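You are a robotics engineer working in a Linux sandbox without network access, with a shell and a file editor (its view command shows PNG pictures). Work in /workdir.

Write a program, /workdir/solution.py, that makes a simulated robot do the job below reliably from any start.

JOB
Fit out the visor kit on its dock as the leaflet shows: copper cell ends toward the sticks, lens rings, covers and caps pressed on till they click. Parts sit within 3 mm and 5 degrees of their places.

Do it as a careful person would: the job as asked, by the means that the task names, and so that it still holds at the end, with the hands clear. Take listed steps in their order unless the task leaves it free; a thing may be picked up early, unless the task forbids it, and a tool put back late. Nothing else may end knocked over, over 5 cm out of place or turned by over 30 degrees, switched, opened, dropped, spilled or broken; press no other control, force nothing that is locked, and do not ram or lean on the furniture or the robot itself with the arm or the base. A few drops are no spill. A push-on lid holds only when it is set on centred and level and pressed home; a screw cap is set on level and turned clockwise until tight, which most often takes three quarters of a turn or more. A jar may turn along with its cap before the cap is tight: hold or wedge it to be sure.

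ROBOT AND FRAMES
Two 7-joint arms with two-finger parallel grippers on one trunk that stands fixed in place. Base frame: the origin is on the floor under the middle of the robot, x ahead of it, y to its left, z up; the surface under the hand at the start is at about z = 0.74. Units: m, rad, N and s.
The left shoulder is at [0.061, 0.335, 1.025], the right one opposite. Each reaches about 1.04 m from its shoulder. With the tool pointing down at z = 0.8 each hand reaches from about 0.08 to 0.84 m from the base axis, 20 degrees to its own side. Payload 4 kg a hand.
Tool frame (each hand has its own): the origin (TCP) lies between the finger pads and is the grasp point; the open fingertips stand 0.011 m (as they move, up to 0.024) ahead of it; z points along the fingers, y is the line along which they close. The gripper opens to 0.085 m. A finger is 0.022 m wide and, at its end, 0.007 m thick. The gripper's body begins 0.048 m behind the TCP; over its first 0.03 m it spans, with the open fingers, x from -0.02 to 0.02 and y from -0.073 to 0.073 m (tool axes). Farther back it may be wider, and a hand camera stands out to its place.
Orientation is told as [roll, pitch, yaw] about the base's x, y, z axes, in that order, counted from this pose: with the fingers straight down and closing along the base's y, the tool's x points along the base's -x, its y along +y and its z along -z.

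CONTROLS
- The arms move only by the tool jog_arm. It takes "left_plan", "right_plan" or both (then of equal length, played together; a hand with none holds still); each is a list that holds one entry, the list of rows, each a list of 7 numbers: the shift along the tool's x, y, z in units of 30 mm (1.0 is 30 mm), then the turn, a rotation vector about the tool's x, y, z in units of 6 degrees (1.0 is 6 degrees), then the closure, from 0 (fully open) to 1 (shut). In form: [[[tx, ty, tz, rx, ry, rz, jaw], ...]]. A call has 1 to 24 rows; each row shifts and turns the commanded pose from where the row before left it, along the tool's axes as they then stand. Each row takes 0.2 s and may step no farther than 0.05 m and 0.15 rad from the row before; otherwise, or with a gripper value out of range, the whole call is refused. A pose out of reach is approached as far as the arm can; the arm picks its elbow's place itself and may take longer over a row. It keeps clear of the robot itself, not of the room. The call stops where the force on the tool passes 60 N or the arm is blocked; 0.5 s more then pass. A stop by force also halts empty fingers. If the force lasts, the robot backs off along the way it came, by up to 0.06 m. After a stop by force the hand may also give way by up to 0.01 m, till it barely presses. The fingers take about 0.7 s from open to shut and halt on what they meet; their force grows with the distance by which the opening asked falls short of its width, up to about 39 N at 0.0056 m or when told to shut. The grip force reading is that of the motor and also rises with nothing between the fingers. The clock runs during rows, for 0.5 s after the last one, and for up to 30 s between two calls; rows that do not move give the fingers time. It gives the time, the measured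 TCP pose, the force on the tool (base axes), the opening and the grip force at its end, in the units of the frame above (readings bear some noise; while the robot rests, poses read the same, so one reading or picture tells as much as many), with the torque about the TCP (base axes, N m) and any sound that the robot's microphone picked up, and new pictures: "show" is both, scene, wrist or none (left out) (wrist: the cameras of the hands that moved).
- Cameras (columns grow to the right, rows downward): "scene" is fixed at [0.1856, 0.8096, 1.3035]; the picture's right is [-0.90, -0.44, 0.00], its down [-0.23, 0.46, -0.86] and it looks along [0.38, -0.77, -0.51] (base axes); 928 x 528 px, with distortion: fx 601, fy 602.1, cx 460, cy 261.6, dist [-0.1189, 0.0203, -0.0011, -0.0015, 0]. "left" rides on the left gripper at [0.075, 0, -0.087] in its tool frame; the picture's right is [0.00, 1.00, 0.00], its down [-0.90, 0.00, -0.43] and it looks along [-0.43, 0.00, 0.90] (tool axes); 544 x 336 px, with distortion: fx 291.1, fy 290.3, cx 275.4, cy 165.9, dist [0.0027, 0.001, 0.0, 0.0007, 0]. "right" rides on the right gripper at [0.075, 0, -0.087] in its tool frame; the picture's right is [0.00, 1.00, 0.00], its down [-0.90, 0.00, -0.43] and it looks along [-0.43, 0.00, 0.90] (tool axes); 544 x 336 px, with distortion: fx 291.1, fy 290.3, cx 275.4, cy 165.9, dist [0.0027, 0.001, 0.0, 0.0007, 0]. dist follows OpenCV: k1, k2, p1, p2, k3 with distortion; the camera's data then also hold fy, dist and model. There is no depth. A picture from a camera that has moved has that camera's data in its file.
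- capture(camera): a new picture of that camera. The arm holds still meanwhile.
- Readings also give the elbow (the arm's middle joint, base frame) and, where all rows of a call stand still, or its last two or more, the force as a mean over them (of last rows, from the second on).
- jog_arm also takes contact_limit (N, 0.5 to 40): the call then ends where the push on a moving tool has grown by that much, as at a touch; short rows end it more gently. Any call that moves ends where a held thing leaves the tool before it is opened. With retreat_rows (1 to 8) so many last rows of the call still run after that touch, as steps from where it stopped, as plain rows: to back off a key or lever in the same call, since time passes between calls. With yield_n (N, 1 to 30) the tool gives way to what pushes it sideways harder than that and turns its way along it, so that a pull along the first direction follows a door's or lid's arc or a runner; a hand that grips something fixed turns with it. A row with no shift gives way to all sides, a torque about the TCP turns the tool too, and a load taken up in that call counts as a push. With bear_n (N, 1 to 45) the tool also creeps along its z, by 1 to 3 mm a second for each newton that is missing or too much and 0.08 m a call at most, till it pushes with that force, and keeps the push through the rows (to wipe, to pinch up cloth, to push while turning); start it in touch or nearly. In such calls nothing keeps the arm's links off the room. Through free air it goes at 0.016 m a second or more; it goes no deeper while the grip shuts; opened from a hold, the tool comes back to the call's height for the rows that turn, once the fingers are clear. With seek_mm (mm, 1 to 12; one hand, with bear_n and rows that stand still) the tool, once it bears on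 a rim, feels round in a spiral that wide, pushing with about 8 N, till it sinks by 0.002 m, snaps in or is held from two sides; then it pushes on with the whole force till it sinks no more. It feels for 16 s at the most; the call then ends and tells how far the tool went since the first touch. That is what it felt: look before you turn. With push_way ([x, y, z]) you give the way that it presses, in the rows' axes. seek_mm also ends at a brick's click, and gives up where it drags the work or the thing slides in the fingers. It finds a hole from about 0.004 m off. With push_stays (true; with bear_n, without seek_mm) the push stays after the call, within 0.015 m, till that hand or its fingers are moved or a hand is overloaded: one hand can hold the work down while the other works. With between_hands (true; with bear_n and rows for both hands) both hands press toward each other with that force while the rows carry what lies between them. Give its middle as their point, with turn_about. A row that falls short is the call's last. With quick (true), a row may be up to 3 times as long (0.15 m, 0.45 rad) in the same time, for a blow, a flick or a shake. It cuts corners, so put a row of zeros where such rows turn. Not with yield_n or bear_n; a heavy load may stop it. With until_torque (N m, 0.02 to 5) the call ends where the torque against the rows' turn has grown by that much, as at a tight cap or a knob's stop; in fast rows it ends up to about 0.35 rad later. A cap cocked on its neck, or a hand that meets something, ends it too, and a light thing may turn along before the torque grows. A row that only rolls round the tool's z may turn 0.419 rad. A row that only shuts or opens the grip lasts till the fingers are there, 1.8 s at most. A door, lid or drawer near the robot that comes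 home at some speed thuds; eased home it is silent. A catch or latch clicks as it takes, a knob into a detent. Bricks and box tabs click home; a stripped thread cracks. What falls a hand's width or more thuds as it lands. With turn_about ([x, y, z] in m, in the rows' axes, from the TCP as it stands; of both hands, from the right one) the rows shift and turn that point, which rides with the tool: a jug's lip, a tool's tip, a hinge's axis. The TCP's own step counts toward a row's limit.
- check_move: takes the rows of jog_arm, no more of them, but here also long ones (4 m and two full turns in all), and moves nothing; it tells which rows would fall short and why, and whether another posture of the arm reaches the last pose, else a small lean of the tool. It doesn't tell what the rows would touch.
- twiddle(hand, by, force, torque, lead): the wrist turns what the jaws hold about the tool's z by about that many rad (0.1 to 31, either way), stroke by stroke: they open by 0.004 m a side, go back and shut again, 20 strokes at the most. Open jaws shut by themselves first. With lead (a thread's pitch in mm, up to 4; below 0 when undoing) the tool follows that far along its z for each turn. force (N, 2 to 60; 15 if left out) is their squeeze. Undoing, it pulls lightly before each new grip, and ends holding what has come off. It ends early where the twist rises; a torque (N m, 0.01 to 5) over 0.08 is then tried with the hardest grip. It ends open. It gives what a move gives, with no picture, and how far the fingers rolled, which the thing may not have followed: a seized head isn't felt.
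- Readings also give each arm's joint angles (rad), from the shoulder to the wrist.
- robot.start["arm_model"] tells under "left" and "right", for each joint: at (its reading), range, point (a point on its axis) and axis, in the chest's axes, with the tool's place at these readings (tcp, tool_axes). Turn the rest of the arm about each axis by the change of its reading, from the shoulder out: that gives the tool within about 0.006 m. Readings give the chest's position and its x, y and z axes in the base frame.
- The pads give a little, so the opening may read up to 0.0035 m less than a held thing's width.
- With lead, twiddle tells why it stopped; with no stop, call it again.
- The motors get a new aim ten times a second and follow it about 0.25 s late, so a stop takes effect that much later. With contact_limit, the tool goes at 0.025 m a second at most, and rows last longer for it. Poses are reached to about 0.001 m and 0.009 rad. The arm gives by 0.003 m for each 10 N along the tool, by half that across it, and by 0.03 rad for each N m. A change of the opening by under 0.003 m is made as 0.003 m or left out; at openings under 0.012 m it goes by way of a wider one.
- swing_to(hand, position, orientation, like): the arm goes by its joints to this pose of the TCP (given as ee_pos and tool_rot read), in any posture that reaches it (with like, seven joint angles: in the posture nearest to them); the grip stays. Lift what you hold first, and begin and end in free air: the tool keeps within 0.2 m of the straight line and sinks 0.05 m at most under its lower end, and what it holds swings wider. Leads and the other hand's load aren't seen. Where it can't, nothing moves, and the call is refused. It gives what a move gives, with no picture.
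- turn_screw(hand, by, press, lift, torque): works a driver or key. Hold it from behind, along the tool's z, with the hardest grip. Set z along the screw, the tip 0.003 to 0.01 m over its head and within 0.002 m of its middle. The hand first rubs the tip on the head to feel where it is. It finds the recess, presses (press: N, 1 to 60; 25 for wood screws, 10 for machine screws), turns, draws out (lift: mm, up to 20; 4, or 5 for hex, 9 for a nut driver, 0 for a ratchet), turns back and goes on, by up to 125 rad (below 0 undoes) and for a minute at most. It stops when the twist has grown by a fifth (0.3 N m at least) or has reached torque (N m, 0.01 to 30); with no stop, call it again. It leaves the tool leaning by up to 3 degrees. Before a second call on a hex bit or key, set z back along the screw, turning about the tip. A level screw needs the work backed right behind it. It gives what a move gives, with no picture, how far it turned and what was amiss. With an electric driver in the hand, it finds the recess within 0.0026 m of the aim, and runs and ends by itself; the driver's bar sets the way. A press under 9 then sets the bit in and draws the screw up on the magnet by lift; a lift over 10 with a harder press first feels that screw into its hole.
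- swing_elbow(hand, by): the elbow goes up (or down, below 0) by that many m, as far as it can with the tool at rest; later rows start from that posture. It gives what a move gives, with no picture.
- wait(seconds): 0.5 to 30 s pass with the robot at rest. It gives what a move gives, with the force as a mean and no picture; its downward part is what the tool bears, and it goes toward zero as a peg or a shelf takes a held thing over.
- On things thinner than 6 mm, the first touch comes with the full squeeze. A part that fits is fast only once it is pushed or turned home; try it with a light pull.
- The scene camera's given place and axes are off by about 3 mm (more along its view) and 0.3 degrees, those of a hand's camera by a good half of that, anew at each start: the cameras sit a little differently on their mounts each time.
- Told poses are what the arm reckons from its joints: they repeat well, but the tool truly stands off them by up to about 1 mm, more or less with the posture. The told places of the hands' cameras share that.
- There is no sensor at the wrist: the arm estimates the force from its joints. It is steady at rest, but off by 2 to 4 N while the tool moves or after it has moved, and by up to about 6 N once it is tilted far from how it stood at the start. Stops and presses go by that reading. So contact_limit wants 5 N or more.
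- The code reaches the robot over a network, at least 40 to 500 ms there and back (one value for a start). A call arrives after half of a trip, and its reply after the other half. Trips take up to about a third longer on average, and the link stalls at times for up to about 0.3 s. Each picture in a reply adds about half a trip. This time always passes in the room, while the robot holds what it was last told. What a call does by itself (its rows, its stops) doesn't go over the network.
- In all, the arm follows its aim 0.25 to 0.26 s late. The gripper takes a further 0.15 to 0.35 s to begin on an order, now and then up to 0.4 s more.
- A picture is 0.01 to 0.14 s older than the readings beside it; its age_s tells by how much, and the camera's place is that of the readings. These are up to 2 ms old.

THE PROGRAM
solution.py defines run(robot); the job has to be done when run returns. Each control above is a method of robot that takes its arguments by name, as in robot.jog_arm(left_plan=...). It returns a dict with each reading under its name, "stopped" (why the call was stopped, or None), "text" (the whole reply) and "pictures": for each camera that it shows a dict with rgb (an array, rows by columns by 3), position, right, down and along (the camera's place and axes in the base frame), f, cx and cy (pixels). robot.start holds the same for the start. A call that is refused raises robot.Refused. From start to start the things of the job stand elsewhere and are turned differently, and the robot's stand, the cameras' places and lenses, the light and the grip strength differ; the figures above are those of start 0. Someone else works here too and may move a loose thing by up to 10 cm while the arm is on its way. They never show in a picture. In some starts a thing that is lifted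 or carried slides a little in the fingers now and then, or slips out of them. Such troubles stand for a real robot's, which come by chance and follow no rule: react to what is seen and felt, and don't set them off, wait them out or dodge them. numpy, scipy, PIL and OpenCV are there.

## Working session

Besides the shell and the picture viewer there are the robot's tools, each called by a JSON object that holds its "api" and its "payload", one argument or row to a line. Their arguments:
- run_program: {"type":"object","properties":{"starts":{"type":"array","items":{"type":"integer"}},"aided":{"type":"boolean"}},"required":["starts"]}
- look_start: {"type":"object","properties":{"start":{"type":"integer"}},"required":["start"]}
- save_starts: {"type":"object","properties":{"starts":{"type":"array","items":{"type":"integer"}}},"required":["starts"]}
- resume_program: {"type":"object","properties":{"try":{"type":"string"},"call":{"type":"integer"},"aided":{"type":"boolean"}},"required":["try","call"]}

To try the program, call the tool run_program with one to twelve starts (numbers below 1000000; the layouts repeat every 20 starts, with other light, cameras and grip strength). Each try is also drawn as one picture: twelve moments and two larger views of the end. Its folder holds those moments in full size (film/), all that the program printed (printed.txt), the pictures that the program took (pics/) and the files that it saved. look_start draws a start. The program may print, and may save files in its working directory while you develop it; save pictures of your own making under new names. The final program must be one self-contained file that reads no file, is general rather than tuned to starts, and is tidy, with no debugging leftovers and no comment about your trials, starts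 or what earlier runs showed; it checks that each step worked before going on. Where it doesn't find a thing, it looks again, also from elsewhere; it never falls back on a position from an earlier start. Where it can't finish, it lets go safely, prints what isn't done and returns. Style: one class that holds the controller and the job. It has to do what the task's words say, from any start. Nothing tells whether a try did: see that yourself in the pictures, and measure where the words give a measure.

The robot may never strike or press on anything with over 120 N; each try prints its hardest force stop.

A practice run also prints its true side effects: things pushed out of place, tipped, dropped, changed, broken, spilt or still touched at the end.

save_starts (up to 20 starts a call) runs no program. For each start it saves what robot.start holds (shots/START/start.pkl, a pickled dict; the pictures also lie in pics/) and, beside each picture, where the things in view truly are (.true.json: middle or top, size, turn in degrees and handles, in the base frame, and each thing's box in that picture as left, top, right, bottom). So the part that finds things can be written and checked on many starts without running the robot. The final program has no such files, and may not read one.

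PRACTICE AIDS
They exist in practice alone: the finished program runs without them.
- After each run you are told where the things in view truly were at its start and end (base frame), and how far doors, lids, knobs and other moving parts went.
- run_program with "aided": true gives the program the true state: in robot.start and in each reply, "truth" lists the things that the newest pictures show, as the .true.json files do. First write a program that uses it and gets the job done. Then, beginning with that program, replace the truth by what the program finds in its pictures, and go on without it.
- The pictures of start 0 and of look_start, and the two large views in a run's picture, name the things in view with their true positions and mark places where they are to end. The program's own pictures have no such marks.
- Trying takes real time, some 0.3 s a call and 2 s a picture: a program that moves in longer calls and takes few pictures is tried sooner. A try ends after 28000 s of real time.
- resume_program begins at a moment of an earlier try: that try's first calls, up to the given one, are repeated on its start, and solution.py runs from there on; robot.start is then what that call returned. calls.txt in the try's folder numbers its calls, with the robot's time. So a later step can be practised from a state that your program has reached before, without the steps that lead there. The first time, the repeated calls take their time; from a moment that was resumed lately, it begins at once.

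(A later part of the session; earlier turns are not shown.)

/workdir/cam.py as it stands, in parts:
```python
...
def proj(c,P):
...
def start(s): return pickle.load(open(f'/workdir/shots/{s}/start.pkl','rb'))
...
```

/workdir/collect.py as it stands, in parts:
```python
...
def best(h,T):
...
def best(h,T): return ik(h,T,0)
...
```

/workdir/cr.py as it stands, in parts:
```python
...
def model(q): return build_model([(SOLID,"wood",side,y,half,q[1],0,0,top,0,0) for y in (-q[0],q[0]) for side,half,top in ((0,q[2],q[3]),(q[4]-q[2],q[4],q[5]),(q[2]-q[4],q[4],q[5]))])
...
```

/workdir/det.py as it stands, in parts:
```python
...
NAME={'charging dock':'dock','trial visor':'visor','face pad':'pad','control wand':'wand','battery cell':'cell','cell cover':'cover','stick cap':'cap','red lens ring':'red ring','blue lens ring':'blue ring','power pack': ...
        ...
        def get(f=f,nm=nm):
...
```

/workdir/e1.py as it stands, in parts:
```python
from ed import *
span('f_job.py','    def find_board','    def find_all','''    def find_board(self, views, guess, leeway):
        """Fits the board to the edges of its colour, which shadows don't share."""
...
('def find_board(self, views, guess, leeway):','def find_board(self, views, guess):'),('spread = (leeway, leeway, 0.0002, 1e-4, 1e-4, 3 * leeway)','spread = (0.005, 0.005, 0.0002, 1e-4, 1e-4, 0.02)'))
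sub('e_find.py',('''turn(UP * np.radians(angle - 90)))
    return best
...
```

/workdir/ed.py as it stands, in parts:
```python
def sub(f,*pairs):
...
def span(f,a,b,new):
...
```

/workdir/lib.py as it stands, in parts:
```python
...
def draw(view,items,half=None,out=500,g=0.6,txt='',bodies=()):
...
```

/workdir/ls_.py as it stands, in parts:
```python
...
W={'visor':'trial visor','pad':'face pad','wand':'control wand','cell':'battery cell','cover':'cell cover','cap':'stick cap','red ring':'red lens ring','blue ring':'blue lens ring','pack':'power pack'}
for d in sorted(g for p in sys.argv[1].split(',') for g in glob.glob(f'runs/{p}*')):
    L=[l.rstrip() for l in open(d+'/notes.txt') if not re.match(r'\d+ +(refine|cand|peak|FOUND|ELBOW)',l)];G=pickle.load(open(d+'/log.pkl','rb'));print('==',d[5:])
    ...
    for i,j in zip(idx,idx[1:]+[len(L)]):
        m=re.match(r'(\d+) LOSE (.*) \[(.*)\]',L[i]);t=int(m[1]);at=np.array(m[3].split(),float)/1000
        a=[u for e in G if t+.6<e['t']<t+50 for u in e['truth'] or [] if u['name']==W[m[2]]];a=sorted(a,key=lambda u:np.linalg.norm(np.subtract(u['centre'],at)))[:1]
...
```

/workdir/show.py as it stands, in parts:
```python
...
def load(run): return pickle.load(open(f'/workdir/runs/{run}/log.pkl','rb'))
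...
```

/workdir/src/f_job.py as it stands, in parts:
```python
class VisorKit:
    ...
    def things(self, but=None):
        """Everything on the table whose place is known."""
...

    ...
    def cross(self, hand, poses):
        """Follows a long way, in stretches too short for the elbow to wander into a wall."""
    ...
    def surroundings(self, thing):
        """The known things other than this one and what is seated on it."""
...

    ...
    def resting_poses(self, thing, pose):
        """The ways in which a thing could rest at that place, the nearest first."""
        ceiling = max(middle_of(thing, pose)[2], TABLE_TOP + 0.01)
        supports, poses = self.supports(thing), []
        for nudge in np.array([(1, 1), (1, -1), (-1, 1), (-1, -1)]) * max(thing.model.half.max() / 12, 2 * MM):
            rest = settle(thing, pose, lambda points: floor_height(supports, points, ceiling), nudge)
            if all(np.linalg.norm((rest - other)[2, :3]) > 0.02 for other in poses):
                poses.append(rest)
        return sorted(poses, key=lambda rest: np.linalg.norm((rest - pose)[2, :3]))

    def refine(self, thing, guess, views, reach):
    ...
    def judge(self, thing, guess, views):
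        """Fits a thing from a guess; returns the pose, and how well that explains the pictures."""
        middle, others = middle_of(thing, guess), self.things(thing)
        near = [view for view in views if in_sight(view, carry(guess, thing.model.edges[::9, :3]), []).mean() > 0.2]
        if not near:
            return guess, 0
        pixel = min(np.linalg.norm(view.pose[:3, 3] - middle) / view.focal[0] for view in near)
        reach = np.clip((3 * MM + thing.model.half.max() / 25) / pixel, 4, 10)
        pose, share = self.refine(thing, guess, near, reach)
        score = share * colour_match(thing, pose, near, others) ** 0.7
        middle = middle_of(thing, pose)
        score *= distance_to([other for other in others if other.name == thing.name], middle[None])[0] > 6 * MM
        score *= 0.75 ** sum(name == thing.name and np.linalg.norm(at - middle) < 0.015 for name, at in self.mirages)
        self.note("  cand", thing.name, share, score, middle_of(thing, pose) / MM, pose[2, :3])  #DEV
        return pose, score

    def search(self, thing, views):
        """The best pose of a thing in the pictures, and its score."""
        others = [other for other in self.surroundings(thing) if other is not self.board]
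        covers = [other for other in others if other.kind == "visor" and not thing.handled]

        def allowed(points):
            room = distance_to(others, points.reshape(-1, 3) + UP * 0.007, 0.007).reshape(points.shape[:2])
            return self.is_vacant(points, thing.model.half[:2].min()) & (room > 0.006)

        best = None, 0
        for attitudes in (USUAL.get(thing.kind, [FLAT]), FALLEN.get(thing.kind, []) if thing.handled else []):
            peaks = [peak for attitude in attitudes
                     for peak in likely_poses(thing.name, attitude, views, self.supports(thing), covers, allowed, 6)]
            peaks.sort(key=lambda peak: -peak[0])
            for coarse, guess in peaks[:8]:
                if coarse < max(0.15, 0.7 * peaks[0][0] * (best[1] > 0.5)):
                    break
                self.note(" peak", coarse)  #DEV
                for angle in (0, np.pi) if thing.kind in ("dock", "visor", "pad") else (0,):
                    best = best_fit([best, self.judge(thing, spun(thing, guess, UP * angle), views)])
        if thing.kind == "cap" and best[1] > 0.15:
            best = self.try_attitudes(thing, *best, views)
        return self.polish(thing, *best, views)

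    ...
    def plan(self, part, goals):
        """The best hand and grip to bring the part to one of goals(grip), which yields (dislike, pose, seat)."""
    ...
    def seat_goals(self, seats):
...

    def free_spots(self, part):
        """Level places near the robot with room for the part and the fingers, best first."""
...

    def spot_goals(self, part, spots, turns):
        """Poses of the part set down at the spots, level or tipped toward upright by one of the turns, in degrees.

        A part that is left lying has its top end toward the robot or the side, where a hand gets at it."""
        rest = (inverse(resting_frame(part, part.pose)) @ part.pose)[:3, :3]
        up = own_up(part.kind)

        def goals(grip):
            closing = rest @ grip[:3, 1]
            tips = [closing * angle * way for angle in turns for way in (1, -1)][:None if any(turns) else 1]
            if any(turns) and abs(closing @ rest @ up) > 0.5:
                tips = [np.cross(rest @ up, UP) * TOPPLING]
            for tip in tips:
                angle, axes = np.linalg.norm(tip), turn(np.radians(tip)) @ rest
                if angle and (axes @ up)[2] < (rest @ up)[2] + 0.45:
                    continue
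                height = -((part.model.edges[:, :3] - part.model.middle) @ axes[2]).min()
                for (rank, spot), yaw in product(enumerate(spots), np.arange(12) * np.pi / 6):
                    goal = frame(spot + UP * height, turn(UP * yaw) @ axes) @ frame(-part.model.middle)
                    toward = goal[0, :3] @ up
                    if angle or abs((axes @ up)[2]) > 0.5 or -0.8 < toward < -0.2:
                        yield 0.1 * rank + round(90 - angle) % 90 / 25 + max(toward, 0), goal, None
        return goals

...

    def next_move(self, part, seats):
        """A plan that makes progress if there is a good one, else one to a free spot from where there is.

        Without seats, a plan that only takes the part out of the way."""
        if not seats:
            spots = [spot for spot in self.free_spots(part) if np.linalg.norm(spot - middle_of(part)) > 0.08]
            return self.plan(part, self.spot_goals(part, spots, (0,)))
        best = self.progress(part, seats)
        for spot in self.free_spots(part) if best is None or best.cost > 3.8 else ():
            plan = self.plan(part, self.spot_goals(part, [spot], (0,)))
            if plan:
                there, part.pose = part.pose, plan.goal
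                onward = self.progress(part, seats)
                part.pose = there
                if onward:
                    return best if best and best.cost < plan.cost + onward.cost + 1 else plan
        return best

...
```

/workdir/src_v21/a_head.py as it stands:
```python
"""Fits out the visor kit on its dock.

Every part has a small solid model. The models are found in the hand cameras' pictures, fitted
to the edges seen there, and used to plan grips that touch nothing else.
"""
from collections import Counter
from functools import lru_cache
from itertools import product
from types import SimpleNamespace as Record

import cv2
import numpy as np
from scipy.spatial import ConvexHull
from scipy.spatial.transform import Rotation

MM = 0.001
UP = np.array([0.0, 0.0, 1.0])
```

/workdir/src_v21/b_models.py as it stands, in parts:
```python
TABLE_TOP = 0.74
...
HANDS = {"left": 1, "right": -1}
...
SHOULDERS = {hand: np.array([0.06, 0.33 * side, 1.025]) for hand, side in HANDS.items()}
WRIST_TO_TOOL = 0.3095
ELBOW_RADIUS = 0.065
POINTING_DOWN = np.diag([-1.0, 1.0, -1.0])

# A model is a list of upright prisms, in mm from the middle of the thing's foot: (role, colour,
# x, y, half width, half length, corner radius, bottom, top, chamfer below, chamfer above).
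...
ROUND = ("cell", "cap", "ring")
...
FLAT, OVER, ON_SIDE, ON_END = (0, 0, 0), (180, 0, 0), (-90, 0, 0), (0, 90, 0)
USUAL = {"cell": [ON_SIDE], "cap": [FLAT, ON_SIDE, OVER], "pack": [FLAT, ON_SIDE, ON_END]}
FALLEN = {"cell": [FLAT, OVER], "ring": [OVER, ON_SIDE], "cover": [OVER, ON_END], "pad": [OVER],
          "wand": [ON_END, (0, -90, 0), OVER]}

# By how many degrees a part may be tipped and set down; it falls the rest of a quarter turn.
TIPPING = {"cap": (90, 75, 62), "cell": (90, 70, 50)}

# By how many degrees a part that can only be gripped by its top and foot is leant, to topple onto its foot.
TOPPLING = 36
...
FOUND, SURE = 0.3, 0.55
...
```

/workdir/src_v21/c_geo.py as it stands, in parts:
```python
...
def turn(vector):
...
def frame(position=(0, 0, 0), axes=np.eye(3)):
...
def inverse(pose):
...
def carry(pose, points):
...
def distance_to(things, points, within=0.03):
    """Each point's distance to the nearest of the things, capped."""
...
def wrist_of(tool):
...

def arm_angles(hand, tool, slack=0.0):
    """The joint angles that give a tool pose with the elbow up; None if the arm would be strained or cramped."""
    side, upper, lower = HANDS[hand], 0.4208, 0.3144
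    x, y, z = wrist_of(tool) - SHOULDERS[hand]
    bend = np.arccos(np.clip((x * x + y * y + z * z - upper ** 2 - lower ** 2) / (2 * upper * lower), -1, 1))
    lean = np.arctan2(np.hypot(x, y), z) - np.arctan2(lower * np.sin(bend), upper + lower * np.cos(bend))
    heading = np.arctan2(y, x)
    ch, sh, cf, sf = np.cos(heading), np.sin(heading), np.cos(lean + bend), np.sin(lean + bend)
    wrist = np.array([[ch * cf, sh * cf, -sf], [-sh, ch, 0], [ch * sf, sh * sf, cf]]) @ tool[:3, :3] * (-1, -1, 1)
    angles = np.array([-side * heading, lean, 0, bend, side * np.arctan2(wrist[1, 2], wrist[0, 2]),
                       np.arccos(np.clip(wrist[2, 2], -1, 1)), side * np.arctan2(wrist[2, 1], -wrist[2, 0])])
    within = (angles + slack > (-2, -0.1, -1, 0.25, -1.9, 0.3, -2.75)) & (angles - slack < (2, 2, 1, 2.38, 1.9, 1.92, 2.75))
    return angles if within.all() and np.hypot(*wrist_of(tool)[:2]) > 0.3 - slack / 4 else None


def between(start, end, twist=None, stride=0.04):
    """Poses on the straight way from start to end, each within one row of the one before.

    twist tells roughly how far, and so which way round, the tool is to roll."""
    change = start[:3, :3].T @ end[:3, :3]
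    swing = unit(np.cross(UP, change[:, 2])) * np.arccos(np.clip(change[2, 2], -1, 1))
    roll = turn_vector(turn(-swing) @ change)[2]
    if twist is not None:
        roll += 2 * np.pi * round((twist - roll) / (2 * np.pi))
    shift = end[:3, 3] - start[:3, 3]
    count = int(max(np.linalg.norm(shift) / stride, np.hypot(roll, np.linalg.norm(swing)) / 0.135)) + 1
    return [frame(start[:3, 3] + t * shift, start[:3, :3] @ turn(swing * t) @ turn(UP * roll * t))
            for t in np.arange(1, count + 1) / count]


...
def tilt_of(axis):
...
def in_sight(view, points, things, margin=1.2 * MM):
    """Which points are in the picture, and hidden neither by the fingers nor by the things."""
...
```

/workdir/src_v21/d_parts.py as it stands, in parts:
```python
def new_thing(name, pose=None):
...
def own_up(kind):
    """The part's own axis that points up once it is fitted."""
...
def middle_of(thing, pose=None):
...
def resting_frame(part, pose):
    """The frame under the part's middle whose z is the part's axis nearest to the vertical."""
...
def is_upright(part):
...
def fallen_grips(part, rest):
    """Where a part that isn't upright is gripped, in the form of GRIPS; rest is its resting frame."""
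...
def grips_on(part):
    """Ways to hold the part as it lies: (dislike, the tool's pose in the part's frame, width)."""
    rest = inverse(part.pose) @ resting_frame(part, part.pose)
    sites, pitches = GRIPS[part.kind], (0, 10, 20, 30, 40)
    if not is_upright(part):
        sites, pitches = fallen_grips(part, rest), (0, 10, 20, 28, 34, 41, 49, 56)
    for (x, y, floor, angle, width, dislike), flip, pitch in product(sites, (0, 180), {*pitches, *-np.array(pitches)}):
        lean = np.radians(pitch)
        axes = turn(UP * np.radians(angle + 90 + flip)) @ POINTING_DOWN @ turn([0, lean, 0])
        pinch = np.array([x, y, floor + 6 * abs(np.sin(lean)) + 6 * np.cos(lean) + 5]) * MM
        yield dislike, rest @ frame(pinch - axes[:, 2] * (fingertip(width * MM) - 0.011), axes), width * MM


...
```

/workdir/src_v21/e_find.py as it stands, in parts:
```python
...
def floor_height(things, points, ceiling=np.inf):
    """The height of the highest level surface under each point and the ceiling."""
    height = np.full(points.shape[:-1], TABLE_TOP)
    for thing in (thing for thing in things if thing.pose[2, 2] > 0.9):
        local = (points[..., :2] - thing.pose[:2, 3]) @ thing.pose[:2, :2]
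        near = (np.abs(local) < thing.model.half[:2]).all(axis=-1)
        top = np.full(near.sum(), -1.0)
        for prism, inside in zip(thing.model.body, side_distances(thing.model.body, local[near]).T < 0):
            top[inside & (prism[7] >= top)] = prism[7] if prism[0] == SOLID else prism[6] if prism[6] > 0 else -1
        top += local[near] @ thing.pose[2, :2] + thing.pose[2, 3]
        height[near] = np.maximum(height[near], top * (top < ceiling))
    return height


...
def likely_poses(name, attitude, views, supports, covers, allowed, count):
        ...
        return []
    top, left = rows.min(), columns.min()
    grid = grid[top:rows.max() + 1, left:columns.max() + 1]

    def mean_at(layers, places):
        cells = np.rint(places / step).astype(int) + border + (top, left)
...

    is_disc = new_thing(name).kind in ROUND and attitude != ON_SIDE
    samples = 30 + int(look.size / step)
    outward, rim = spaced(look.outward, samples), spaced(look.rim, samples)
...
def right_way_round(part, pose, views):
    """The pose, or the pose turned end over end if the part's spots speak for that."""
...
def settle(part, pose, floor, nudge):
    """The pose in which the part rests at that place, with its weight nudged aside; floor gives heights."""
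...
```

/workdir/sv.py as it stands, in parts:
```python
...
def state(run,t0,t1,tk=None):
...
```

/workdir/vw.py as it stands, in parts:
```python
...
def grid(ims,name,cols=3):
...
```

```bash
cd /workdir && cat ms.py sv.py lib.py | cut -c1-260; sed -n 1,12p det.py | cut -c1-220
```

```text
"""ms.py RUN:t RUN:t ... [Z env] -> v/a.png ; O=1 overlays the things as known"""
from show import *
ims=[];zoom=float(os.environ.get('Z',1));C={}
for a in sys.argv[1:]:
    run,t=a.split(':');run=glob.glob(f'/workdir/runs/{run.split("_")[0]}_start{run.split("_")[1]}')[0].split('/')[-1]
    L=C.setdefault(run,None) or load(run);C[run]=L
    if t.startswith('#'): e=min(L,key=lambda e:abs(e['n']-int(t[1:])))
    else: e=min(L,key=lambda e:abs(e['t']-float(t)))
    im=np.ascontiguousarray((255*(e['pic']['rgb'][:,:,::-1]/255.)**0.75).astype(np.uint8))
    w,h=int(544/zoom),int(336/zoom);x0=max(275-w//2,0);y0=min(max(190-h//2,0),336-h)
    im=np.ascontiguousarray(cv2.resize(im[y0:y0+h,x0:x0+w],(544,336),interpolation=cv2.INTER_CUBIC))
    if os.environ.get('O'):
        v=LV(e);T=[new_thing(n,p) for n,p in e['things']]
        if e['hold']: T.append(new_thing(e['hold'][0],v.tool@e['hold'][1]))
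        for th in T:
            E=visible_edges(v,th.model,th.pose,[u for u in T if u is not th])
            for p in (project(v,carry(th.pose,E[:,:3]))-(x0,y0)+.5)*zoom-.5: cv2.circle(im,tuple(np.rint(p).astype(int)),0,(0,0,255),1)
    ims.append(cv2.putText(im,'%s %.0f %s #%d'%(run[9:],e['t'],e['hand'],e['n']),(5,18),0,0.6,(0,255,255),2))
grid(ims,'/workdir/v/a.png',3 if len(ims)>4 else 2)
"""sv.py RUN_start t0 t1 name: verbose search of a thing on the views between t0 and t1, things as known at t1+"""
from det import *
import det
det.VERB=1
def state(run,t0,t1,tk=None):
    L=pickle.load(open(f'runs/{run.split("_")[0]}_start{run.split("_")[1]}/log.pkl','rb'));es=[e for e in L if t0<=e['t']<=t1]
    k=VisorKit(NS(start=ST));free=[k.board,k.dock,*k.parts]
    for h in HANDS: k.tool[h]=k.rest_pose(h)
    for n,p in ([e for e in L if e['t']>=tk][0] if tk else es[-1])['things']: [t for t in free if t.name==n and t.pose is None][0].pose=p
    k.furnish()
    for s in k.seats:
        for p in k.parts:
            if p.name==s.name and not p.seat and not s.done and p.pose is not None and s.host.pose is not None and lies_in(p,p.pose,s): p.seat=s;s.done=True;p.handled=True;p.local=inverse(s.host.pose)@p.pose
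    return k,[make_view(e['pic'],e['opening'],e['mount']) for e in es],es
if __name__=='__main__':
    k,vs,es=state(sys.argv[1],float(sys.argv[2]),float(sys.argv[3]));th=[p for p in k.parts if p.name==sys.argv[4]][int(sys.argv[5])]
    th.handled=bool(int(os.environ.get('H',1)));print(len(vs),middle_of(th),[(u['centre'],u['yaw'],u['tilt']) for u in es[-1]['truth'] if NAME.get(u['name'])==th.name])
    pose,sc=k.search(th,vs);print(sc,middle_of(th,pose))
    ims=[draw(v,[(th.model,pose)],out=400,bodies=k.things(th)) for v in vs if in_sight(v,middle_of(th,pose)[None],[]).all()];grid(ims[:4],'v/a.png',4)
import pickle,glob,numpy as np,cv2,sys,time,os
from vw import grid
np.set_printoptions(precision=2,suppress=True,linewidth=200)
for _f in sorted(glob.glob('/workdir/src/[a-f]_*.py')): exec(compile(open(_f).read(),_f,'exec'))
KIND={'charging dock':'dock','trial visor':'visor','face pad':'pad','control wand':'wand','battery cell':'cell','cell cover':'cover','stick cap':'cap','red lens ring':'ring','blue lens ring':'ring','power pack':'pack'}
def logs(): return [(f.split('/')[-2],pickle.load(open(f,'rb'))) for f in sorted(glob.glob('/workdir/runs/00[78]*/log.pkl'))]
def V(e): return make_view(e['pic'],e['state'][e['hand']+'_opening'])
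def tpose(t):
    k=KIND[t['name']];R=turn([0,0,np.radians(t['yaw'])])
    if k=='cell': R=R@turn([-np.pi/2,0,0]);h=0.025
    else: h=t['size'][2]/2
    return frame(np.array(t['centre'])-R[:,2]*h,R)
def draw(view,items,half=None,out=500,g=0.6,txt='',bodies=()):
    P=np.vstack([project(view,carry(p,m.edges[:,:3])) for m,p in items[:1]])
    c=(P.min(0)+P.max(0))/2;half=half or (P.max(0)-P.min(0)).max()/2+10;f=out/2/half
    M=np.array([[f,0,out/2-f*c[0]],[0,f,out/2-f*c[1]]])
    im=cv2.warpAffine(view.image[:,:,::-1].copy(),M,(out,out),flags=cv2.INTER_CUBIC)
    im=(255*(np.clip(im,0,255)/255)**g).astype(np.uint8)
    for m,p in items:
        E=visible_edges(view,m,p,bodies)
        if not len(E): continue
        for u in project(view,carry(p,E[:,:3]))*f+M[:,2]: cv2.circle(im,(int(u[0]*16),int(u[1]*16)),16,(0,0,255),-1,cv2.LINE_AA,4)
    return cv2.putText(im,str(txt),(5,18),0,0.55,(0,255,255),2)
JAWS=frame(axes=turn([-np.pi/2,0,0]))
MOUNTS=pickle.load(open('/workdir/mounts.pkl','rb')) if os.path.exists('/workdir/mounts.pkl') else {}
def V(e,nm=None): return make_view(e['pic'],e['state'][e['hand']+'_opening'],MOUNTS.get((nm,e['hand']),CAMERA_IN_TOOL))
def jawview(L,h):
    es=[e for e in L[1:9] if e['hand']==h];v=make_view(es[0]['pic'])
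    v.image=np.mean([make_view(e['pic']).image for e in es],axis=0);v.pose=CAMERA_IN_TOOL;return v
from show import *
from types import SimpleNamespace as NS
NAME={'charging dock':'dock','trial visor':'visor','face pad':'pad','control wand':'wand','battery cell':'cell','cell cover':'cover','stick cap':'cap','red lens ring':'red ring','blue lens ring':'blue ring','power pack':
VERB=int(os.environ.get('VERB',0));SC={}
def note(s,*a):
    if a[0]=='FOUND': SC.setdefault(a[1],[]).append(a[2])
    if VERB: print(*[round(float(x),2) if isinstance(x,(float,np.floating)) else x for x in a])
VisorKit.note=note
ST=logs()[0][1][0]['state']
def surveys():
    for f in sorted(glob.glob('runs/00[78]*/log.pkl')+glob.glob('runs/01[27]*/log.pkl')):
        nm=f.split('/')[1]
```

```bash
cd /workdir && python3 - <<'E'
import re
T=open('runs/022_start84/texts.txt').read().split('\n# ')
hit=[i for i,b in enumerate(T) if 'out of reach' in b]
for i in hit[:2]:
    for b in T[i-2:i+1]: print(re.sub(r'\s+',' ',b)[:420])
    print()
print(len(hit))
E
grep -l "out of reach" runs/02[01]*/texts.txt; grep -v "refine\|cand\|peak\|FOUND" runs/022_start84/notes.txt | awk '$1>1480 && $1<1800' | cut -c1-120
```

```text
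0
1551 plan blue ring right 3.85 0.014 False 41.01 41.0
1581 relocated blue ring 0.66 [ 0.07  0.62 -0.  ] [ 0.  0. -1.]
1590 hover blue ring 0.51
1594 gripped 0.0476 35.6 [-2.3, 0.6, -4.3] [-0.59 -0.46  0.44]
1602 TROUBLE the right hand was stopped on its way: out of reach
1607 TROUBLE the blue ring slipped out of the fingers
1734 plan blue ring left 3.52 0.014 False 55.95 34.0
1763 relocated blue ring 0.69 [ 0.33 -0.39 -0.19] [ 0. -0. -1.]
1771 hover blue ring 0.62
1776 gripped 0.0473 32.4 [1.7, -3.3, 2.5] [ 0.17 -0.47  0.08]
1788     down [-0.04 -0.06 -0.39] [0.8, 0.3, 0.7] 0.0473 stopped in row 8 (left hand): the force on the tool changed  {'
1791 TROUBLE no grip on the blue ring
```

```bash
cd /workdir && python3 - <<'E'
import re
T=open('runs/022_start84/texts.txt').read().split('\n# ')
def t(b):
    m=re.search(r'\nt: ([\d.]+)',b);return float(m[1]) if m else -1
for b in T:
    if 413<t(b)<437 or 1595<t(b)<1608: print(re.sub(r'\s+',' ',b)[:300])
E
```

```text
219 jog_arm {'right_plan': 1} [('r', [0.6784, -0.2303, 0.7713], [-1.9, -0.6, -1.2], 0.0476, -0.4009)] t: 413.9
220 jog_arm {'right_plan': 3} [('r', [0.6779, -0.2311, 0.7956], [-1.2, -1.8, -3.8], 0.0476, -0.4)] t: 415.1
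221 jog_arm {'right_plan': 8} [('r', [0.5994, -0.1628, 0.831], [-1.7, -1.1, -2.9], 0.0476, -0.3591)] t: 417.4
222 jog_arm {'right_plan': 11} [('r', [0.481, -0.059, 0.8328], [0.2, -0.7, -2.1], 0.0476, -0.084)] t: 421.0
223 jog_arm {'right_plan': 4} [('r', [0.4806, -0.0594, 0.8348], [-0.3, -0.5, -2.4], 0.0476, -0.074)] t: 421.9
224 swing_elbow {'hand': 'right', 'by': 0.3} [] t: 423.0
225 swing_elbow {'hand': 'right', 'by': 0.3} [] t: 423.9
226 jog_arm {'right_plan': 14} [('r', [0.6639, -0.2203, 0.8259], [-0.5, -0.6, -2.8], 0.0476, -0.142)] t: 427.7
227 swing_elbow {'hand': 'right', 'by': 0.3} [] t: 430.2
228 swing_elbow {'hand': 'right', 'by': 0.3} [] t: 431.5
229 jog_arm {'right_plan': 3} [('r', [0.6774, -0.2311, 0.8053], [-1.3, -2.0, -3.6], 0.0476, -0.3561)] t: 432.8
230 jog_arm {'right_plan': 13, 'contact_limit': 6} [('r', [0.6779, -0.2312, 0.7714], [-0.8, -1.2, -3.2], 0.0476, -0.3578)] t: 436.5 stopped in row 13 (right hand): the force on the tool changed by as much as was asked; the commanded pose now lies on the row's line, as far along as the tool got
882 jog_arm {'right_plan': 3} [('r', [0.6779, -0.2292, 0.7972], [-1.1, 0.0, -3.6], 0.0476, -0.428)] t: 1595.8
883 swing_elbow {'hand': 'right', 'by': 0.3} [] t: 1597.1
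884 jog_arm {'right_plan': 9} [('r', [0.5863, -0.1507, 0.834], [-2.3, -0.6, -3.3], 0.0476, -0.316)] t: 1599.5
885 jog_arm {'right_plan': 14} [('r', [0.4856, -0.0628, 0.8342], [0.4, 0.3, -1.3], 0.0476, -0.128)] t: 1602.3
886 jog_arm {'right_plan': 4} [('r', [0.4852, -0.0625, 0.8497], [0.0, 0.5, -1.8], 0.0476, -0.06)] t: 1603.5
887 swing_elbow {'hand': 'right', 'by': 0.3} [] t: 1604.5
888 swing_elbow {'hand': 'right', 'by': 0.3} [] t: 1605.5
889 jog_arm {'right_plan': 14} [('r', [0.531, -0.1021, 0.8396], [-0.9, 0.3, -0.7], 0.0372, -0.0819)] t: 1606.8 stopped in row 4 (right hand): the held thing left the tool; the commanded pose is now the measured one
```

```bash
cd /workdir && python3 - <<'E'
import re,pickle,numpy as np
from lib import *
G=pickle.load(open('runs/022_start84/log.pkl','rb'))
for e in G:
    if 385<e['t']<445: print(round(e['t']),e['hand'],np.array(e['joints']))
E
grep -n "right_joint\|text" src/z_debug.py | cut -c1-100; grep -h "out of" -r runs/01*/texts.txt runs/00*/printed.txt 2>/dev/null | sed 's/[0-9.]\+/N/g' | sort | uniq -c | sort -rn | head -5 | cut -c1-400; python3 - <<'E'
import pickle
s=pickle.load(open('/workdir/shots/0/start.pkl','rb'))
for j in s['arm_model']['right']['joints'] if 'joints' in s['arm_model']['right'] else s['arm_model']['right'].items(): print(str(j)[:150])
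E
```

```text
389 right [-0.66  0.96 -0.92  1.92  0.27 -0.01  0.78]
396 right [-0.19  0.83 -0.05  1.78  1.55 -0.65 -0.72]
410 right [-0.2   0.87 -0.07  1.81  1.42 -0.63 -0.61]
8:    self.note('   ',tag,(self.tool[hand][:3,3]-tool[:3,3])/MM,st[hand+'_contact_force'],st[hand+'_
11:    def __init__(s,r): s.r=r;s.start=r.start;s.Refused=r.Refused;s.n=0;s.low=0;s.last=r.start;s.t
16:            print('#',s.n,k,{q:(len(v[0]) if q.endswith('plan') else v) for q,v in a.items()},[(h
      3 left hand out of reach, approached as far as the arm can: row N (row N: joint N at its end (N is at the shoulder); short by N m and N rad)
      3 go right [ N -N  N ] N [-N  N   N] [N -N -N] None [-N  N -N  N  N  N  N] [N, -N, N] N {'right hand out of reach, approached as far as the arm can': 'row N (row N: joint N, N at its end (N is at the shoulder); short by N m and N rad)', "right joints allow a turn about the tool's z of": [N, N], 'hardest press of base, trunk or arm so far': 'N N', 'stops so far': N}
      1 go right [ N -N  N] N [-N  N N] [ N   N -N] None [-N  N -N  N  N  N  N] [N, N, N] N {'right hand out of reach, approached as far as the arm can': 'row N (row N: joint N, N at its end (N is at the shoulder); short by N m and N rad)', "right joints allow a turn about the tool's z of": [N, N], 'hardest press of base, trunk or arm so far': 'N N', 'stops so far': N}
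      1 go right [ N -N  N] N [-N  N  N] [N -N -N] None [-N  N -N  N  N  N  N] [N, -N, N] N {'right hand out of reach, approached as far as the arm can': 'row N (row N: joint N, N at its end (N is at the shoulder); short by N m and N rad)', "right joints allow a turn about the tool's z of": [N, N], 'hardest press of base, trunk or arm so far': 'N N', 'stops so far': N}
      1 go right [ N -N  N] N [-N  N  N] [N -N -N] None [-N  N -N  N  N  N  N] [-N, -N, N] N {'right hand out of reach, approached as far as the arm can': 'row N (row N: joint N, N at its end (N is at the shoulder); short by N m and N rad)', "right joints allow a turn about the tool's z of": [N, N], 'hardest press of base, trunk or arm so far': 'N N', 'stops so far': N}
('at', [-0.76707, 0.5791, -1.45578, 1.50762, 0.57578, 1.56067, 2.46964])
('range', [[-3.05433, 3.05433], [-2.19911, 2.19911], [-3.05433, 3.05433], [0.03491, 2.53073], [-3.05433, 3.05433], [-2.04204, 2.04204], [-3.05433, 3.0
('point', [[0.06, -0.33, -0.1284], [0.0563, -0.3339, 0.0], [0.1347, -0.4184, 0.1761], [0.2143, -0.4941, 0.3556], [0.374, -0.36, 0.357], [0.4567, -0.29
('axis', [[0.0, 0.0, 1.0], [0.694, 0.72, 0.0], [-0.3941, 0.3799, -0.8369], [-0.519, 0.6596, 0.5437], [-0.7819, -0.6233, 0.0098], [-0.6233, 0.7819, -0.
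('slides', [False, False, False, False, False, False, False])
('tcp', [0.4568, -0.2938, 0.0465])
('tool_axes', [[-1.0, -0.001, -0.0007], [-0.001, 1.0, -0.0005], [0.0007, -0.0005, -1.0]])
```

```bash
cd /workdir && python3 - <<'E'
from lib import *
for d in sorted(glob.glob('runs/02[012]*')):
    G=pickle.load(open(d+'/log.pkl','rb'));J=np.array([e['joints'] for e in G]);i=J[:,5].argmin()
    print(d[5:].replace('_start',' '),'j6min %.2f'%J[:,5].min(),'j3 %.2f'%abs(J[:,2]).max(),'j5 %.2f'%abs(J[:,4]).max(),'j7 %.2f'%abs(J[:,6]).max(),end=' | ')
E
echo; cat kin.py | cut -c1-240 | head -40
```

```text
020 43 j6min 0.59 j3 0.63 j5 0.62 j7 2.33 | 020 47 j6min 0.57 j3 0.64 j5 0.92 j7 2.42 | 020 48 j6min 0.47 j3 0.69 j5 0.57 j7 2.42 | 020 50 j6min 0.27 j3 0.80 j5 1.17 j7 2.38 | 020 52 j6min 0.39 j3 1.06 j5 0.96 j7 2.20 | 020 54 j6min 0.20 j3 0.81 j5 0.88 j7 2.19 | 020 57 j6min 0.59 j3 0.66 j5 0.63 j7 2.50 | 020 58 j6min 0.35 j3 0.69 j5 0.55 j7 2.61 | 021 61 j6min 0.33 j3 0.47 j5 0.52 j7 2.06 | 021 63 j6min 0.58 j3 0.81 j5 0.64 j7 2.51 | 021 65 j6min 0.04 j3 1.00 j5 1.43 j7 2.54 | 021 68 j6min 0.59 j3 0.70 j5 0.78 j7 2.20 | 021 72 j6min 0.35 j3 0.62 j5 0.63 j7 2.50 | 021 76 j6min 0.25 j3 0.62 j5 1.14 j7 2.45 | 021 77 j6min 0.59 j3 0.82 j5 0.56 j7 2.05 | 021 78 j6min 0.10 j3 0.69 j5 1.19 j7 2.25 | 022 81 j6min 0.34 j3 0.73 j5 0.53 j7 1.64 | 022 84 j6min -1.68 j3 2.14 j5 2.91 j7 3.05 | 022 86 j6min 0.38 j3 0.67 j5 0.87 j7 2.29 | 022 89 j6min 0.38 j3 0.69 j5 0.89 j7 2.43 | 022 91 j6min 0.38 j3 0.69 j5 0.87 j7 2.41 | 022 93 j6min 0.60 j3 0.56 j5 0.57 j7 2.63 | 
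import numpy as np
from scipy.spatial.transform import Rotation as Rot
from cam import *
def rz(a): c,s=np.cos(a),np.sin(a); return np.array([[c,-s,0],[s,c,0],[0,0,1]])
def ry(a): c,s=np.cos(a),np.sin(a); return np.array([[c,0,s],[0,1,0],[-s,0,c]])
for st in (0,12,5):
  d=start(st)
  for h,s in (('left',1),('right',-1)):
    m=d['arm_model'][h];q=m['at']
    R=rz(-s*q[0])@ry(q[1])@rz(s*q[2])@ry(q[3])@rz(s*q[4])@ry(q[5])@rz(s*q[6])
    P=np.array(m['point']);
    print(h,np.round(R.T@np.array(m['tool_axes']).T,3).ravel(),np.linalg.norm(P[3]-P[1]),np.linalg.norm(P[5]-P[3]),np.linalg.norm(P[5]-m['tcp']),P[0],d['chest position'])
for st in range(20):
  d=start(st)
  print(st,d['left_ee_pos'],d['left_tool_rot'],d['left_joint angles'][6],d['right_ee_pos'],d['right_joint angles'][6],[(round(c['f']),round(c['cx']),c['rgb'].shape[1],c['dist'][0]) for c in d['pictures'].values()])
  c=d['pictures']['left'];R=Rot.from_euler('xyz',d['left_tool_rot']).as_matrix()@np.diag([-1,1,-1]);print('    ',np.round(R.T@(np.array(c['position'])-d['left_ee_pos']),4),np.round(R.T@c['along'],4), d['pictures']['scene']['position'])
```

```bash
cd /workdir && python3 - <<'E'
import pickle
G=pickle.load(open('runs/022_start91/log.pkl','rb'))
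print([(round(e['t']),e['hand'][0]) for e in G if 285<e['t']<530])
E
grep "pad" runs/022_start91/notes.txt | awk '$1>288 && $1<530' | grep -v "refine\|cand" | cut -c1-130; python3 ms.py 022_91:300 022_91:315 022_91:318 022_91:500 022_91:510 022_91:522
```

```text
[(299, 'l'), (301, 'l'), (304, 'l'), (306, 'l'), (312, 'r'), (314, 'r'), (316, 'r'), (319, 'r'), (342, 'l'), (344, 'l'), (348, 'l'), (350, 'l'), (356, 'r'), (359, 'r'), (364, 'r'), (366, 'r'), (401, 'l'), (404, 'l'), (407, 'l'), (409, 'l'), (414, 'r'), (417, 'r'), (420, 'r'), (422, 'r'), (457, 'l'), (460, 'l'), (463, 'l'), (466, 'l'), (472, 'r'), (477, 'r'), (479, 'r'), (482, 'r'), (507, 'l'), (508, 'l'), (524, 'l')]
290 TROUBLE the pad slipped out of the fingers
319 FOUND pad 0.23 [661.14 -56.71 761.67] [ 0. -0. -1.]
366 FOUND pad 0.24 [539.61 -12.96 785.53] [-0.  0.  1.]
422 FOUND pad 0.26 [652.13 -48.84 761.54] [0. 0. 1.]
422 TROUBLE the pad is nowhere to be seen
482 FOUND pad 0.32 [539.78  -4.96 785.68] [-0.  0.  1.]
482 plan pad left 1.81 0.014 True 0.14 0.59
508 relocated pad 0.46 [ -1.37 -10.46   0.11] [-0.  0.  1.]
524 hover pad 0.48
528 TROUBLE the fingers missed the pad
```

View /workdir/v/a.png

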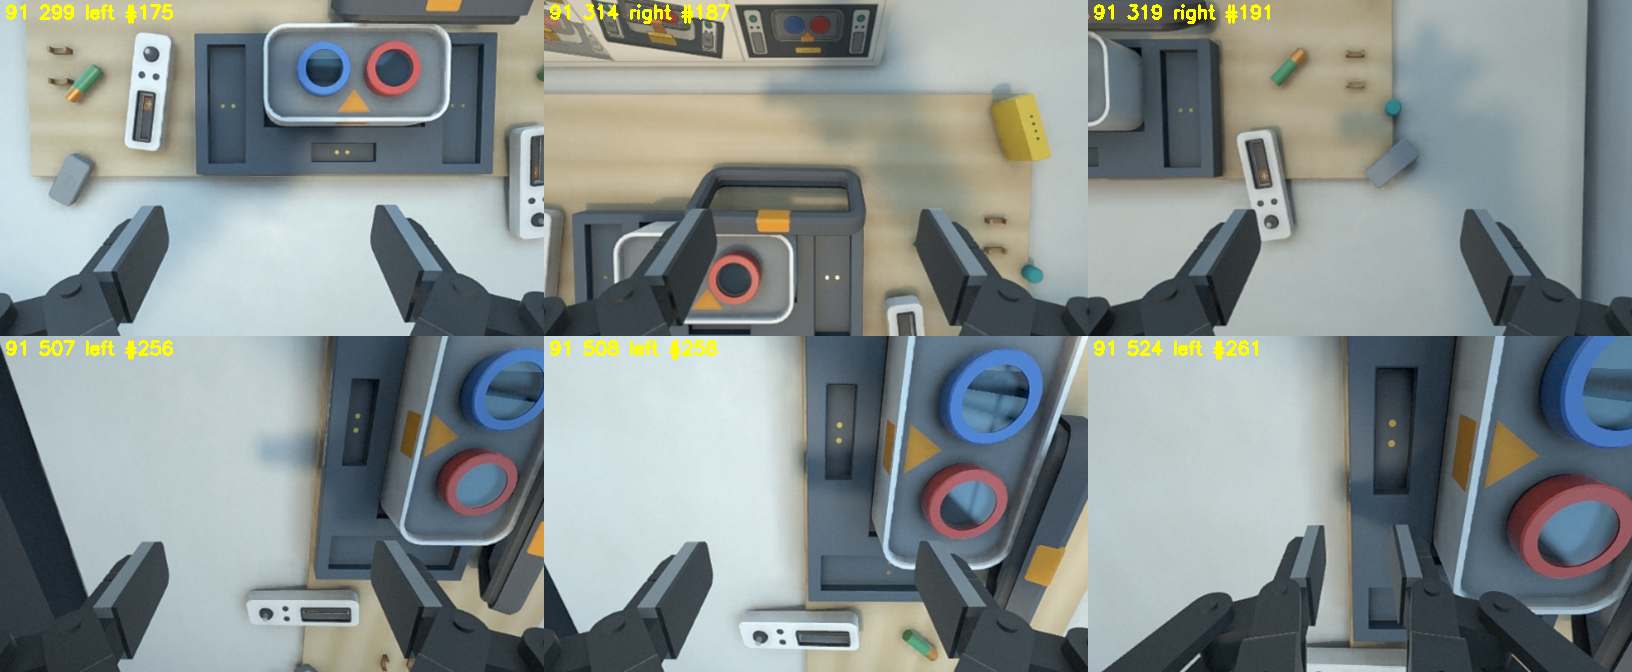

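```bash
cd /workdir && python3 - <<'E'
from ed import *
span('c_geo.py','def arm_angles(','def between(','''def arm_angles(hand, tool, slack=0.0):
    """The joint angles that give a tool pose with the elbow up; None if the arm would be strained or cramped.

    Cramped is also a wrist that could come out straight, and flip over, as the elbow wanders."""
    side, upper, lower = HANDS[hand], 0.4208, 0.3144
    x, y, z = arm = wrist_of(tool) - SHOULDERS[hand]
    bend = np.arccos(np.clip((arm @ arm - upper ** 2 - lower ** 2) / (2 * upper * lower), -1, 1))
    splay = np.arctan2(lower * np.sin(bend), upper + lower * np.cos(bend))
    heading, lean = np.arctan2(y, x), np.arctan2(np.hypot(x, y), z) - splay
    ch, sh, cf, sf = np.cos(heading), np.sin(heading), np.cos(lean + bend), np.sin(lean + bend)
    wrist = np.array([[ch * cf, sh * cf, -sf], [-sh, ch, 0], [ch * sf, sh * sf, cf]]) @ tool[:3, :3] * (-1, -1, 1)
    angles = np.array([-side * heading, lean, 0, bend, side * np.arctan2(wrist[1, 2], wrist[0, 2]),
                       np.arccos(np.clip(wrist[2, 2], -1, 1)), side * np.arctan2(wrist[2, 1], -wrist[2, 0])])
    least_kink = np.arccos(np.clip(arm @ tool[:3, 2] / np.sqrt(arm @ arm), -1, 1)) - (bend - splay)
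    room = min(*(angles - JOINT_LOWS), *(JOINT_HIGHS - angles), least_kink - 0.26,
               4 * (np.hypot(*wrist_of(tool)[:2]) - 0.3))
    return angles if room > -slack else None


''')
sub('a_head.py',("ELBOW_RADIUS = 0.065\n","ELBOW_RADIUS = 0.065\nJOINT_LOWS = np.array([-2, -0.1, -1, 0.25, -1.9, 0.3, -2.75])\nJOINT_HIGHS = np.array([2, 2, 1, 2.38, 1.9, 1.92, 2.75])\n"))
sub('b_models.py',('''# By how many degrees a part may be tipped and set down; it falls the rest of a quarter turn.
TIPPING = {"cap": (90, 75, 62), "cell": (90, 70, 50)}
''','''# By how many degrees a part may be tipped and set down; it falls the rest of a quarter turn.
# The tall pack would topple onward from all but the first two.
TIPPING = (90, 82, 72, 62, 45)
'''),('''          "wand": [ON_END, (0, -90, 0), OVER]}
''','''          "wand": [ON_END, (0, -90, 0), OVER]}
LEANING = [(50, 0, 0), (-50, 0, 0), (0, 50, 0), (0, -50, 0), (130, 0, 0), (-130, 0, 0)]
'''))
sub('d_parts.py',('''        sites, pitches = fallen_grips(part, rest), (0, 10, 20, 28, 34, 41, 49, 56)
''','''        by_wall = sites if part.kind == "pad" and rest[2, 2] < -0.5 else []
        sites, pitches = [*by_wall, *fallen_grips(part, rest)], (0, 10, 20, 28, 34, 41, 49, 56)
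'''))
sub('e_find.py',('''    """The height of the highest level surface under each point and the ceiling."""
    height = np.full(points.shape[:-1], TABLE_TOP)
''','''    """The height of the highest level surface under each point and under the ceiling there."""
    height, ceiling = np.full(points.shape[:-1], TABLE_TOP), np.broadcast_to(ceiling, points.shape[:-1])
'''),("top * (top < ceiling))","top * (top < ceiling[near]))"),
("is_disc = new_thing(name).kind in ROUND and attitude != ON_SIDE","is_disc = new_thing(name).kind in ROUND and attitude in (FLAT, OVER)"))
sub('f_job.py',('''        ceiling = max(middle_of(thing, pose)[2], TABLE_TOP + 0.01)
        supports, poses = self.supports(thing), []
''','''        supports, poses = self.supports(thing), []

        def floor(points):
            ceiling = np.maximum(points[:, 2] + 5 * MM, max(middle_of(thing, pose)[2], TABLE_TOP + 0.01))
            return floor_height(supports, points, ceiling)

'''),("settle(thing, pose, lambda points: floor_height(supports, points, ceiling), nudge)","settle(thing, pose, floor, nudge)"),
('''        score *= 0.75 ** sum(''','''        fixed = [other for other in self.surroundings(thing) if other.seat or other is self.dock]
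        score *= max(1 - 5 * np.mean(distance_to(fixed, carry(pose, thing.model.edges[:, :3])) < -4 * MM), 0)
        score *= 0.75 ** sum('''),
('''        best = None, 0
        for attitudes in (USUAL.get(thing.kind, [FLAT]), FALLEN.get(thing.kind, []) if thing.handled else []):
''','''        best, usual = (None, 0), USUAL.get(thing.kind, [FLAT])
        for attitudes in (usual, FALLEN.get(thing.kind, []), LEANING) if thing.handled else (usual,):
            if attitudes is LEANING and best[1] > SURE:
                break
'''))
span('f_job.py','    def spot_goals(','    def next_move(','''    def spot_goals(self, part, spots, turns=()):
        """Poses of the part set down at the spots, as it lies or tipped toward upright by one of the turns.

        A part that is left lying has its top end toward the robot or the side, where a hand gets at it."""
        rest = (inverse(resting_frame(part, part.pose)) @ part.pose)[:3, :3]
        up, points = own_up(part.kind), part.model.edges[:, :3] - part.model.middle

        def tips(closing):
            if not turns:
                return [np.zeros(3)]
            if abs(closing @ rest @ up) > 0.5:
                return [np.cross(rest @ up, UP) * TOPPLING]
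            balance = np.degrees(np.arctan2((points @ rest.T @ np.cross(closing, UP)).max(), (points @ rest[2]).max()))
            return [closing * angle * way for angle in turns if angle > balance + 7 for way in (1, -1)]

        def goals(grip):
            for tip in tips(rest @ grip[:3, 1]):
                angle, axes = np.linalg.norm(tip), turn(np.radians(tip)) @ rest
                if angle and (axes @ up)[2] < (rest @ up)[2] + 0.45:
                    continue
                for (rank, spot), yaw in product(enumerate(spots), np.arange(12) * np.pi / 6):
                    goal = frame(spot - UP * (points @ axes[2]).min(), turn(UP * yaw) @ axes) @ frame(-part.model.middle)
                    toward = goal[0, :3] @ up
                    if angle or abs((axes @ up)[2]) > 0.5 or -0.8 < toward < -0.2:
                        yield 0.1 * rank + round(90 - angle) % 90 / 25 + max(toward, 0), goal, None
        return goals

    def progress(self, part, seats):
        """The best plan that seats the part or, if it isn't upright, tips it toward that."""
        if is_upright(part):
            return self.plan(part, self.seat_goals(seats))
        turns = TIPPING[:2] if part.kind == "pack" else TIPPING
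        return self.plan(part, self.spot_goals(part, self.free_spots(part), turns))

''')
sub('f_job.py',("self.spot_goals(part, spots, (0,))","self.spot_goals(part, spots)"),("self.spot_goals(part, [spot], (0,))","self.spot_goals(part, [spot])"))
E
cat > fb.py <<'E'
"""fb.py HALF [RUNPREFIX]: searches each lost part in the first survey after its loss, against the truth"""
from sv import *
import re;det.VERB=int(os.environ.get('VERB',0))
INV={v:k for k,v in NAME.items()}
def cases(prefix):
    for d in sorted(g for p in prefix.split(',') for g in glob.glob(f'runs/{p}*')):
        for l in open(d+'/notes.txt'):
            m=re.match(r'(\d+) LOSE (.*) \[(.*)\]',l)
            if m: yield d[5:].replace('start',''),int(m[1]),m[2],np.array(m[3].split(),float)/1000
def case(run,t,name,at):
    L=pickle.load(open(f'runs/{run.replace("_","_start")}/log.pkl','rb'));ts=[e['t'] for e in L if e['t']>t+1][:8]
    k,vs,es=state(run,ts[0],ts[-1]);th=min([p for p in k.parts if p.name==name and p.pose is not None],key=lambda p:np.linalg.norm(middle_of(p)-at))
    if th.seat: th.seat.done=False;th.seat=None
    th.handled=True;th.pose=None;others=[middle_of(p) for p in k.parts if p.name==name and p.pose is not None]
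    T=[u for e in es for u in e['truth'] if u['name']==INV[name] and all(np.linalg.norm(u['centre']-o)>.008 for o in others)]
    return k,vs,th,(T[-1] if T else None)
if __name__=='__main__':
  sel=sys.argv[-1]
  for i,(run,t,name,at) in enumerate(cases(os.environ.get('R','022'))):
    if not (i%2==int(sel) if sel in('0','1') else sel=='%s:%d'%(run,t)): continue
    k,vs,th,T=case(run,t,name,at);t0=time.time();pose,sc=k.search(th,vs)
    if pose is None or T is None: print(run,t,name,'none',sc,T and T['centre']);continue
    pose=right_way_round(th,pose,vs);err=np.linalg.norm(middle_of(th,pose)-T['centre'])*1000;tilt=np.degrees(tilt_of(pose[:3,:3]@own_up(th.kind)))
    bad=err>5 or sc<FOUND or (th.kind!='cell' and abs(tilt-T['tilt'])>10)
    if bad or not os.environ.get('Q'): print('%s:%d'%(run,t),name,'%.2f err %.0f tilt %.0f/%d %.0fs'%(sc,err,tilt,T['tilt'],time.time()-t0),'BAD'*bool(bad))
    if sel not in '01': grid([draw(v,[(th.model,pose)],out=400,half=max(45,th.model.half.max()*1100),bodies=k.things(th)) for v in vs if in_sight(v,np.array([T['centre']]),[]).all()][:4],'v/a.png',4)
E
bash both.sh fb.py
```

```text
022_81:366 pad 0.56 err 1 tilt 0/0 10s 
022_81:934 pack 0.95 err 1 tilt 0/0 3s 
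022_86:152 blue ring 0.78 err 1 tilt 180/180 3s 
022_89:236 pad 0.40 err 11 tilt 172/166 13s BAD
022_93:156 blue ring 0.59 err 1 tilt 0/0 3s 
022_93:555 wand 0.62 err 1 tilt 0/0 4s 
022_93:1093 cap 0.58 err 2 tilt 0/0 8s 
022_81:603 cell 0.52 err 1 tilt 0/16 9s 
022_84:337 blue ring 0.61 err 1 tilt 180/180 3s 
022_89:209 red ring 0.33 err 7 tilt 3/2 9s BAD
022_91:288 pad 0.28 err 138 tilt 0/60 15s BAD
022_93:334 red ring 0.78 err 1 tilt 0/0 3s 
022_93:770 cell 0.72 err 1 tilt 0/50 5s 
022_93:1232 pack 0.51 err 2 tilt 90/90 7s Traceback (most recent call last):
  File "<stdin>", line 22, in <module>
  File "/workdir/ed.py", line 4, in sub
    assert s.count(a)==1,(s.count(a),a)
           ^^^^^^^^^^^^^
AssertionError: (0, 'ELBOW_RADIUS = 0.065\n')
```

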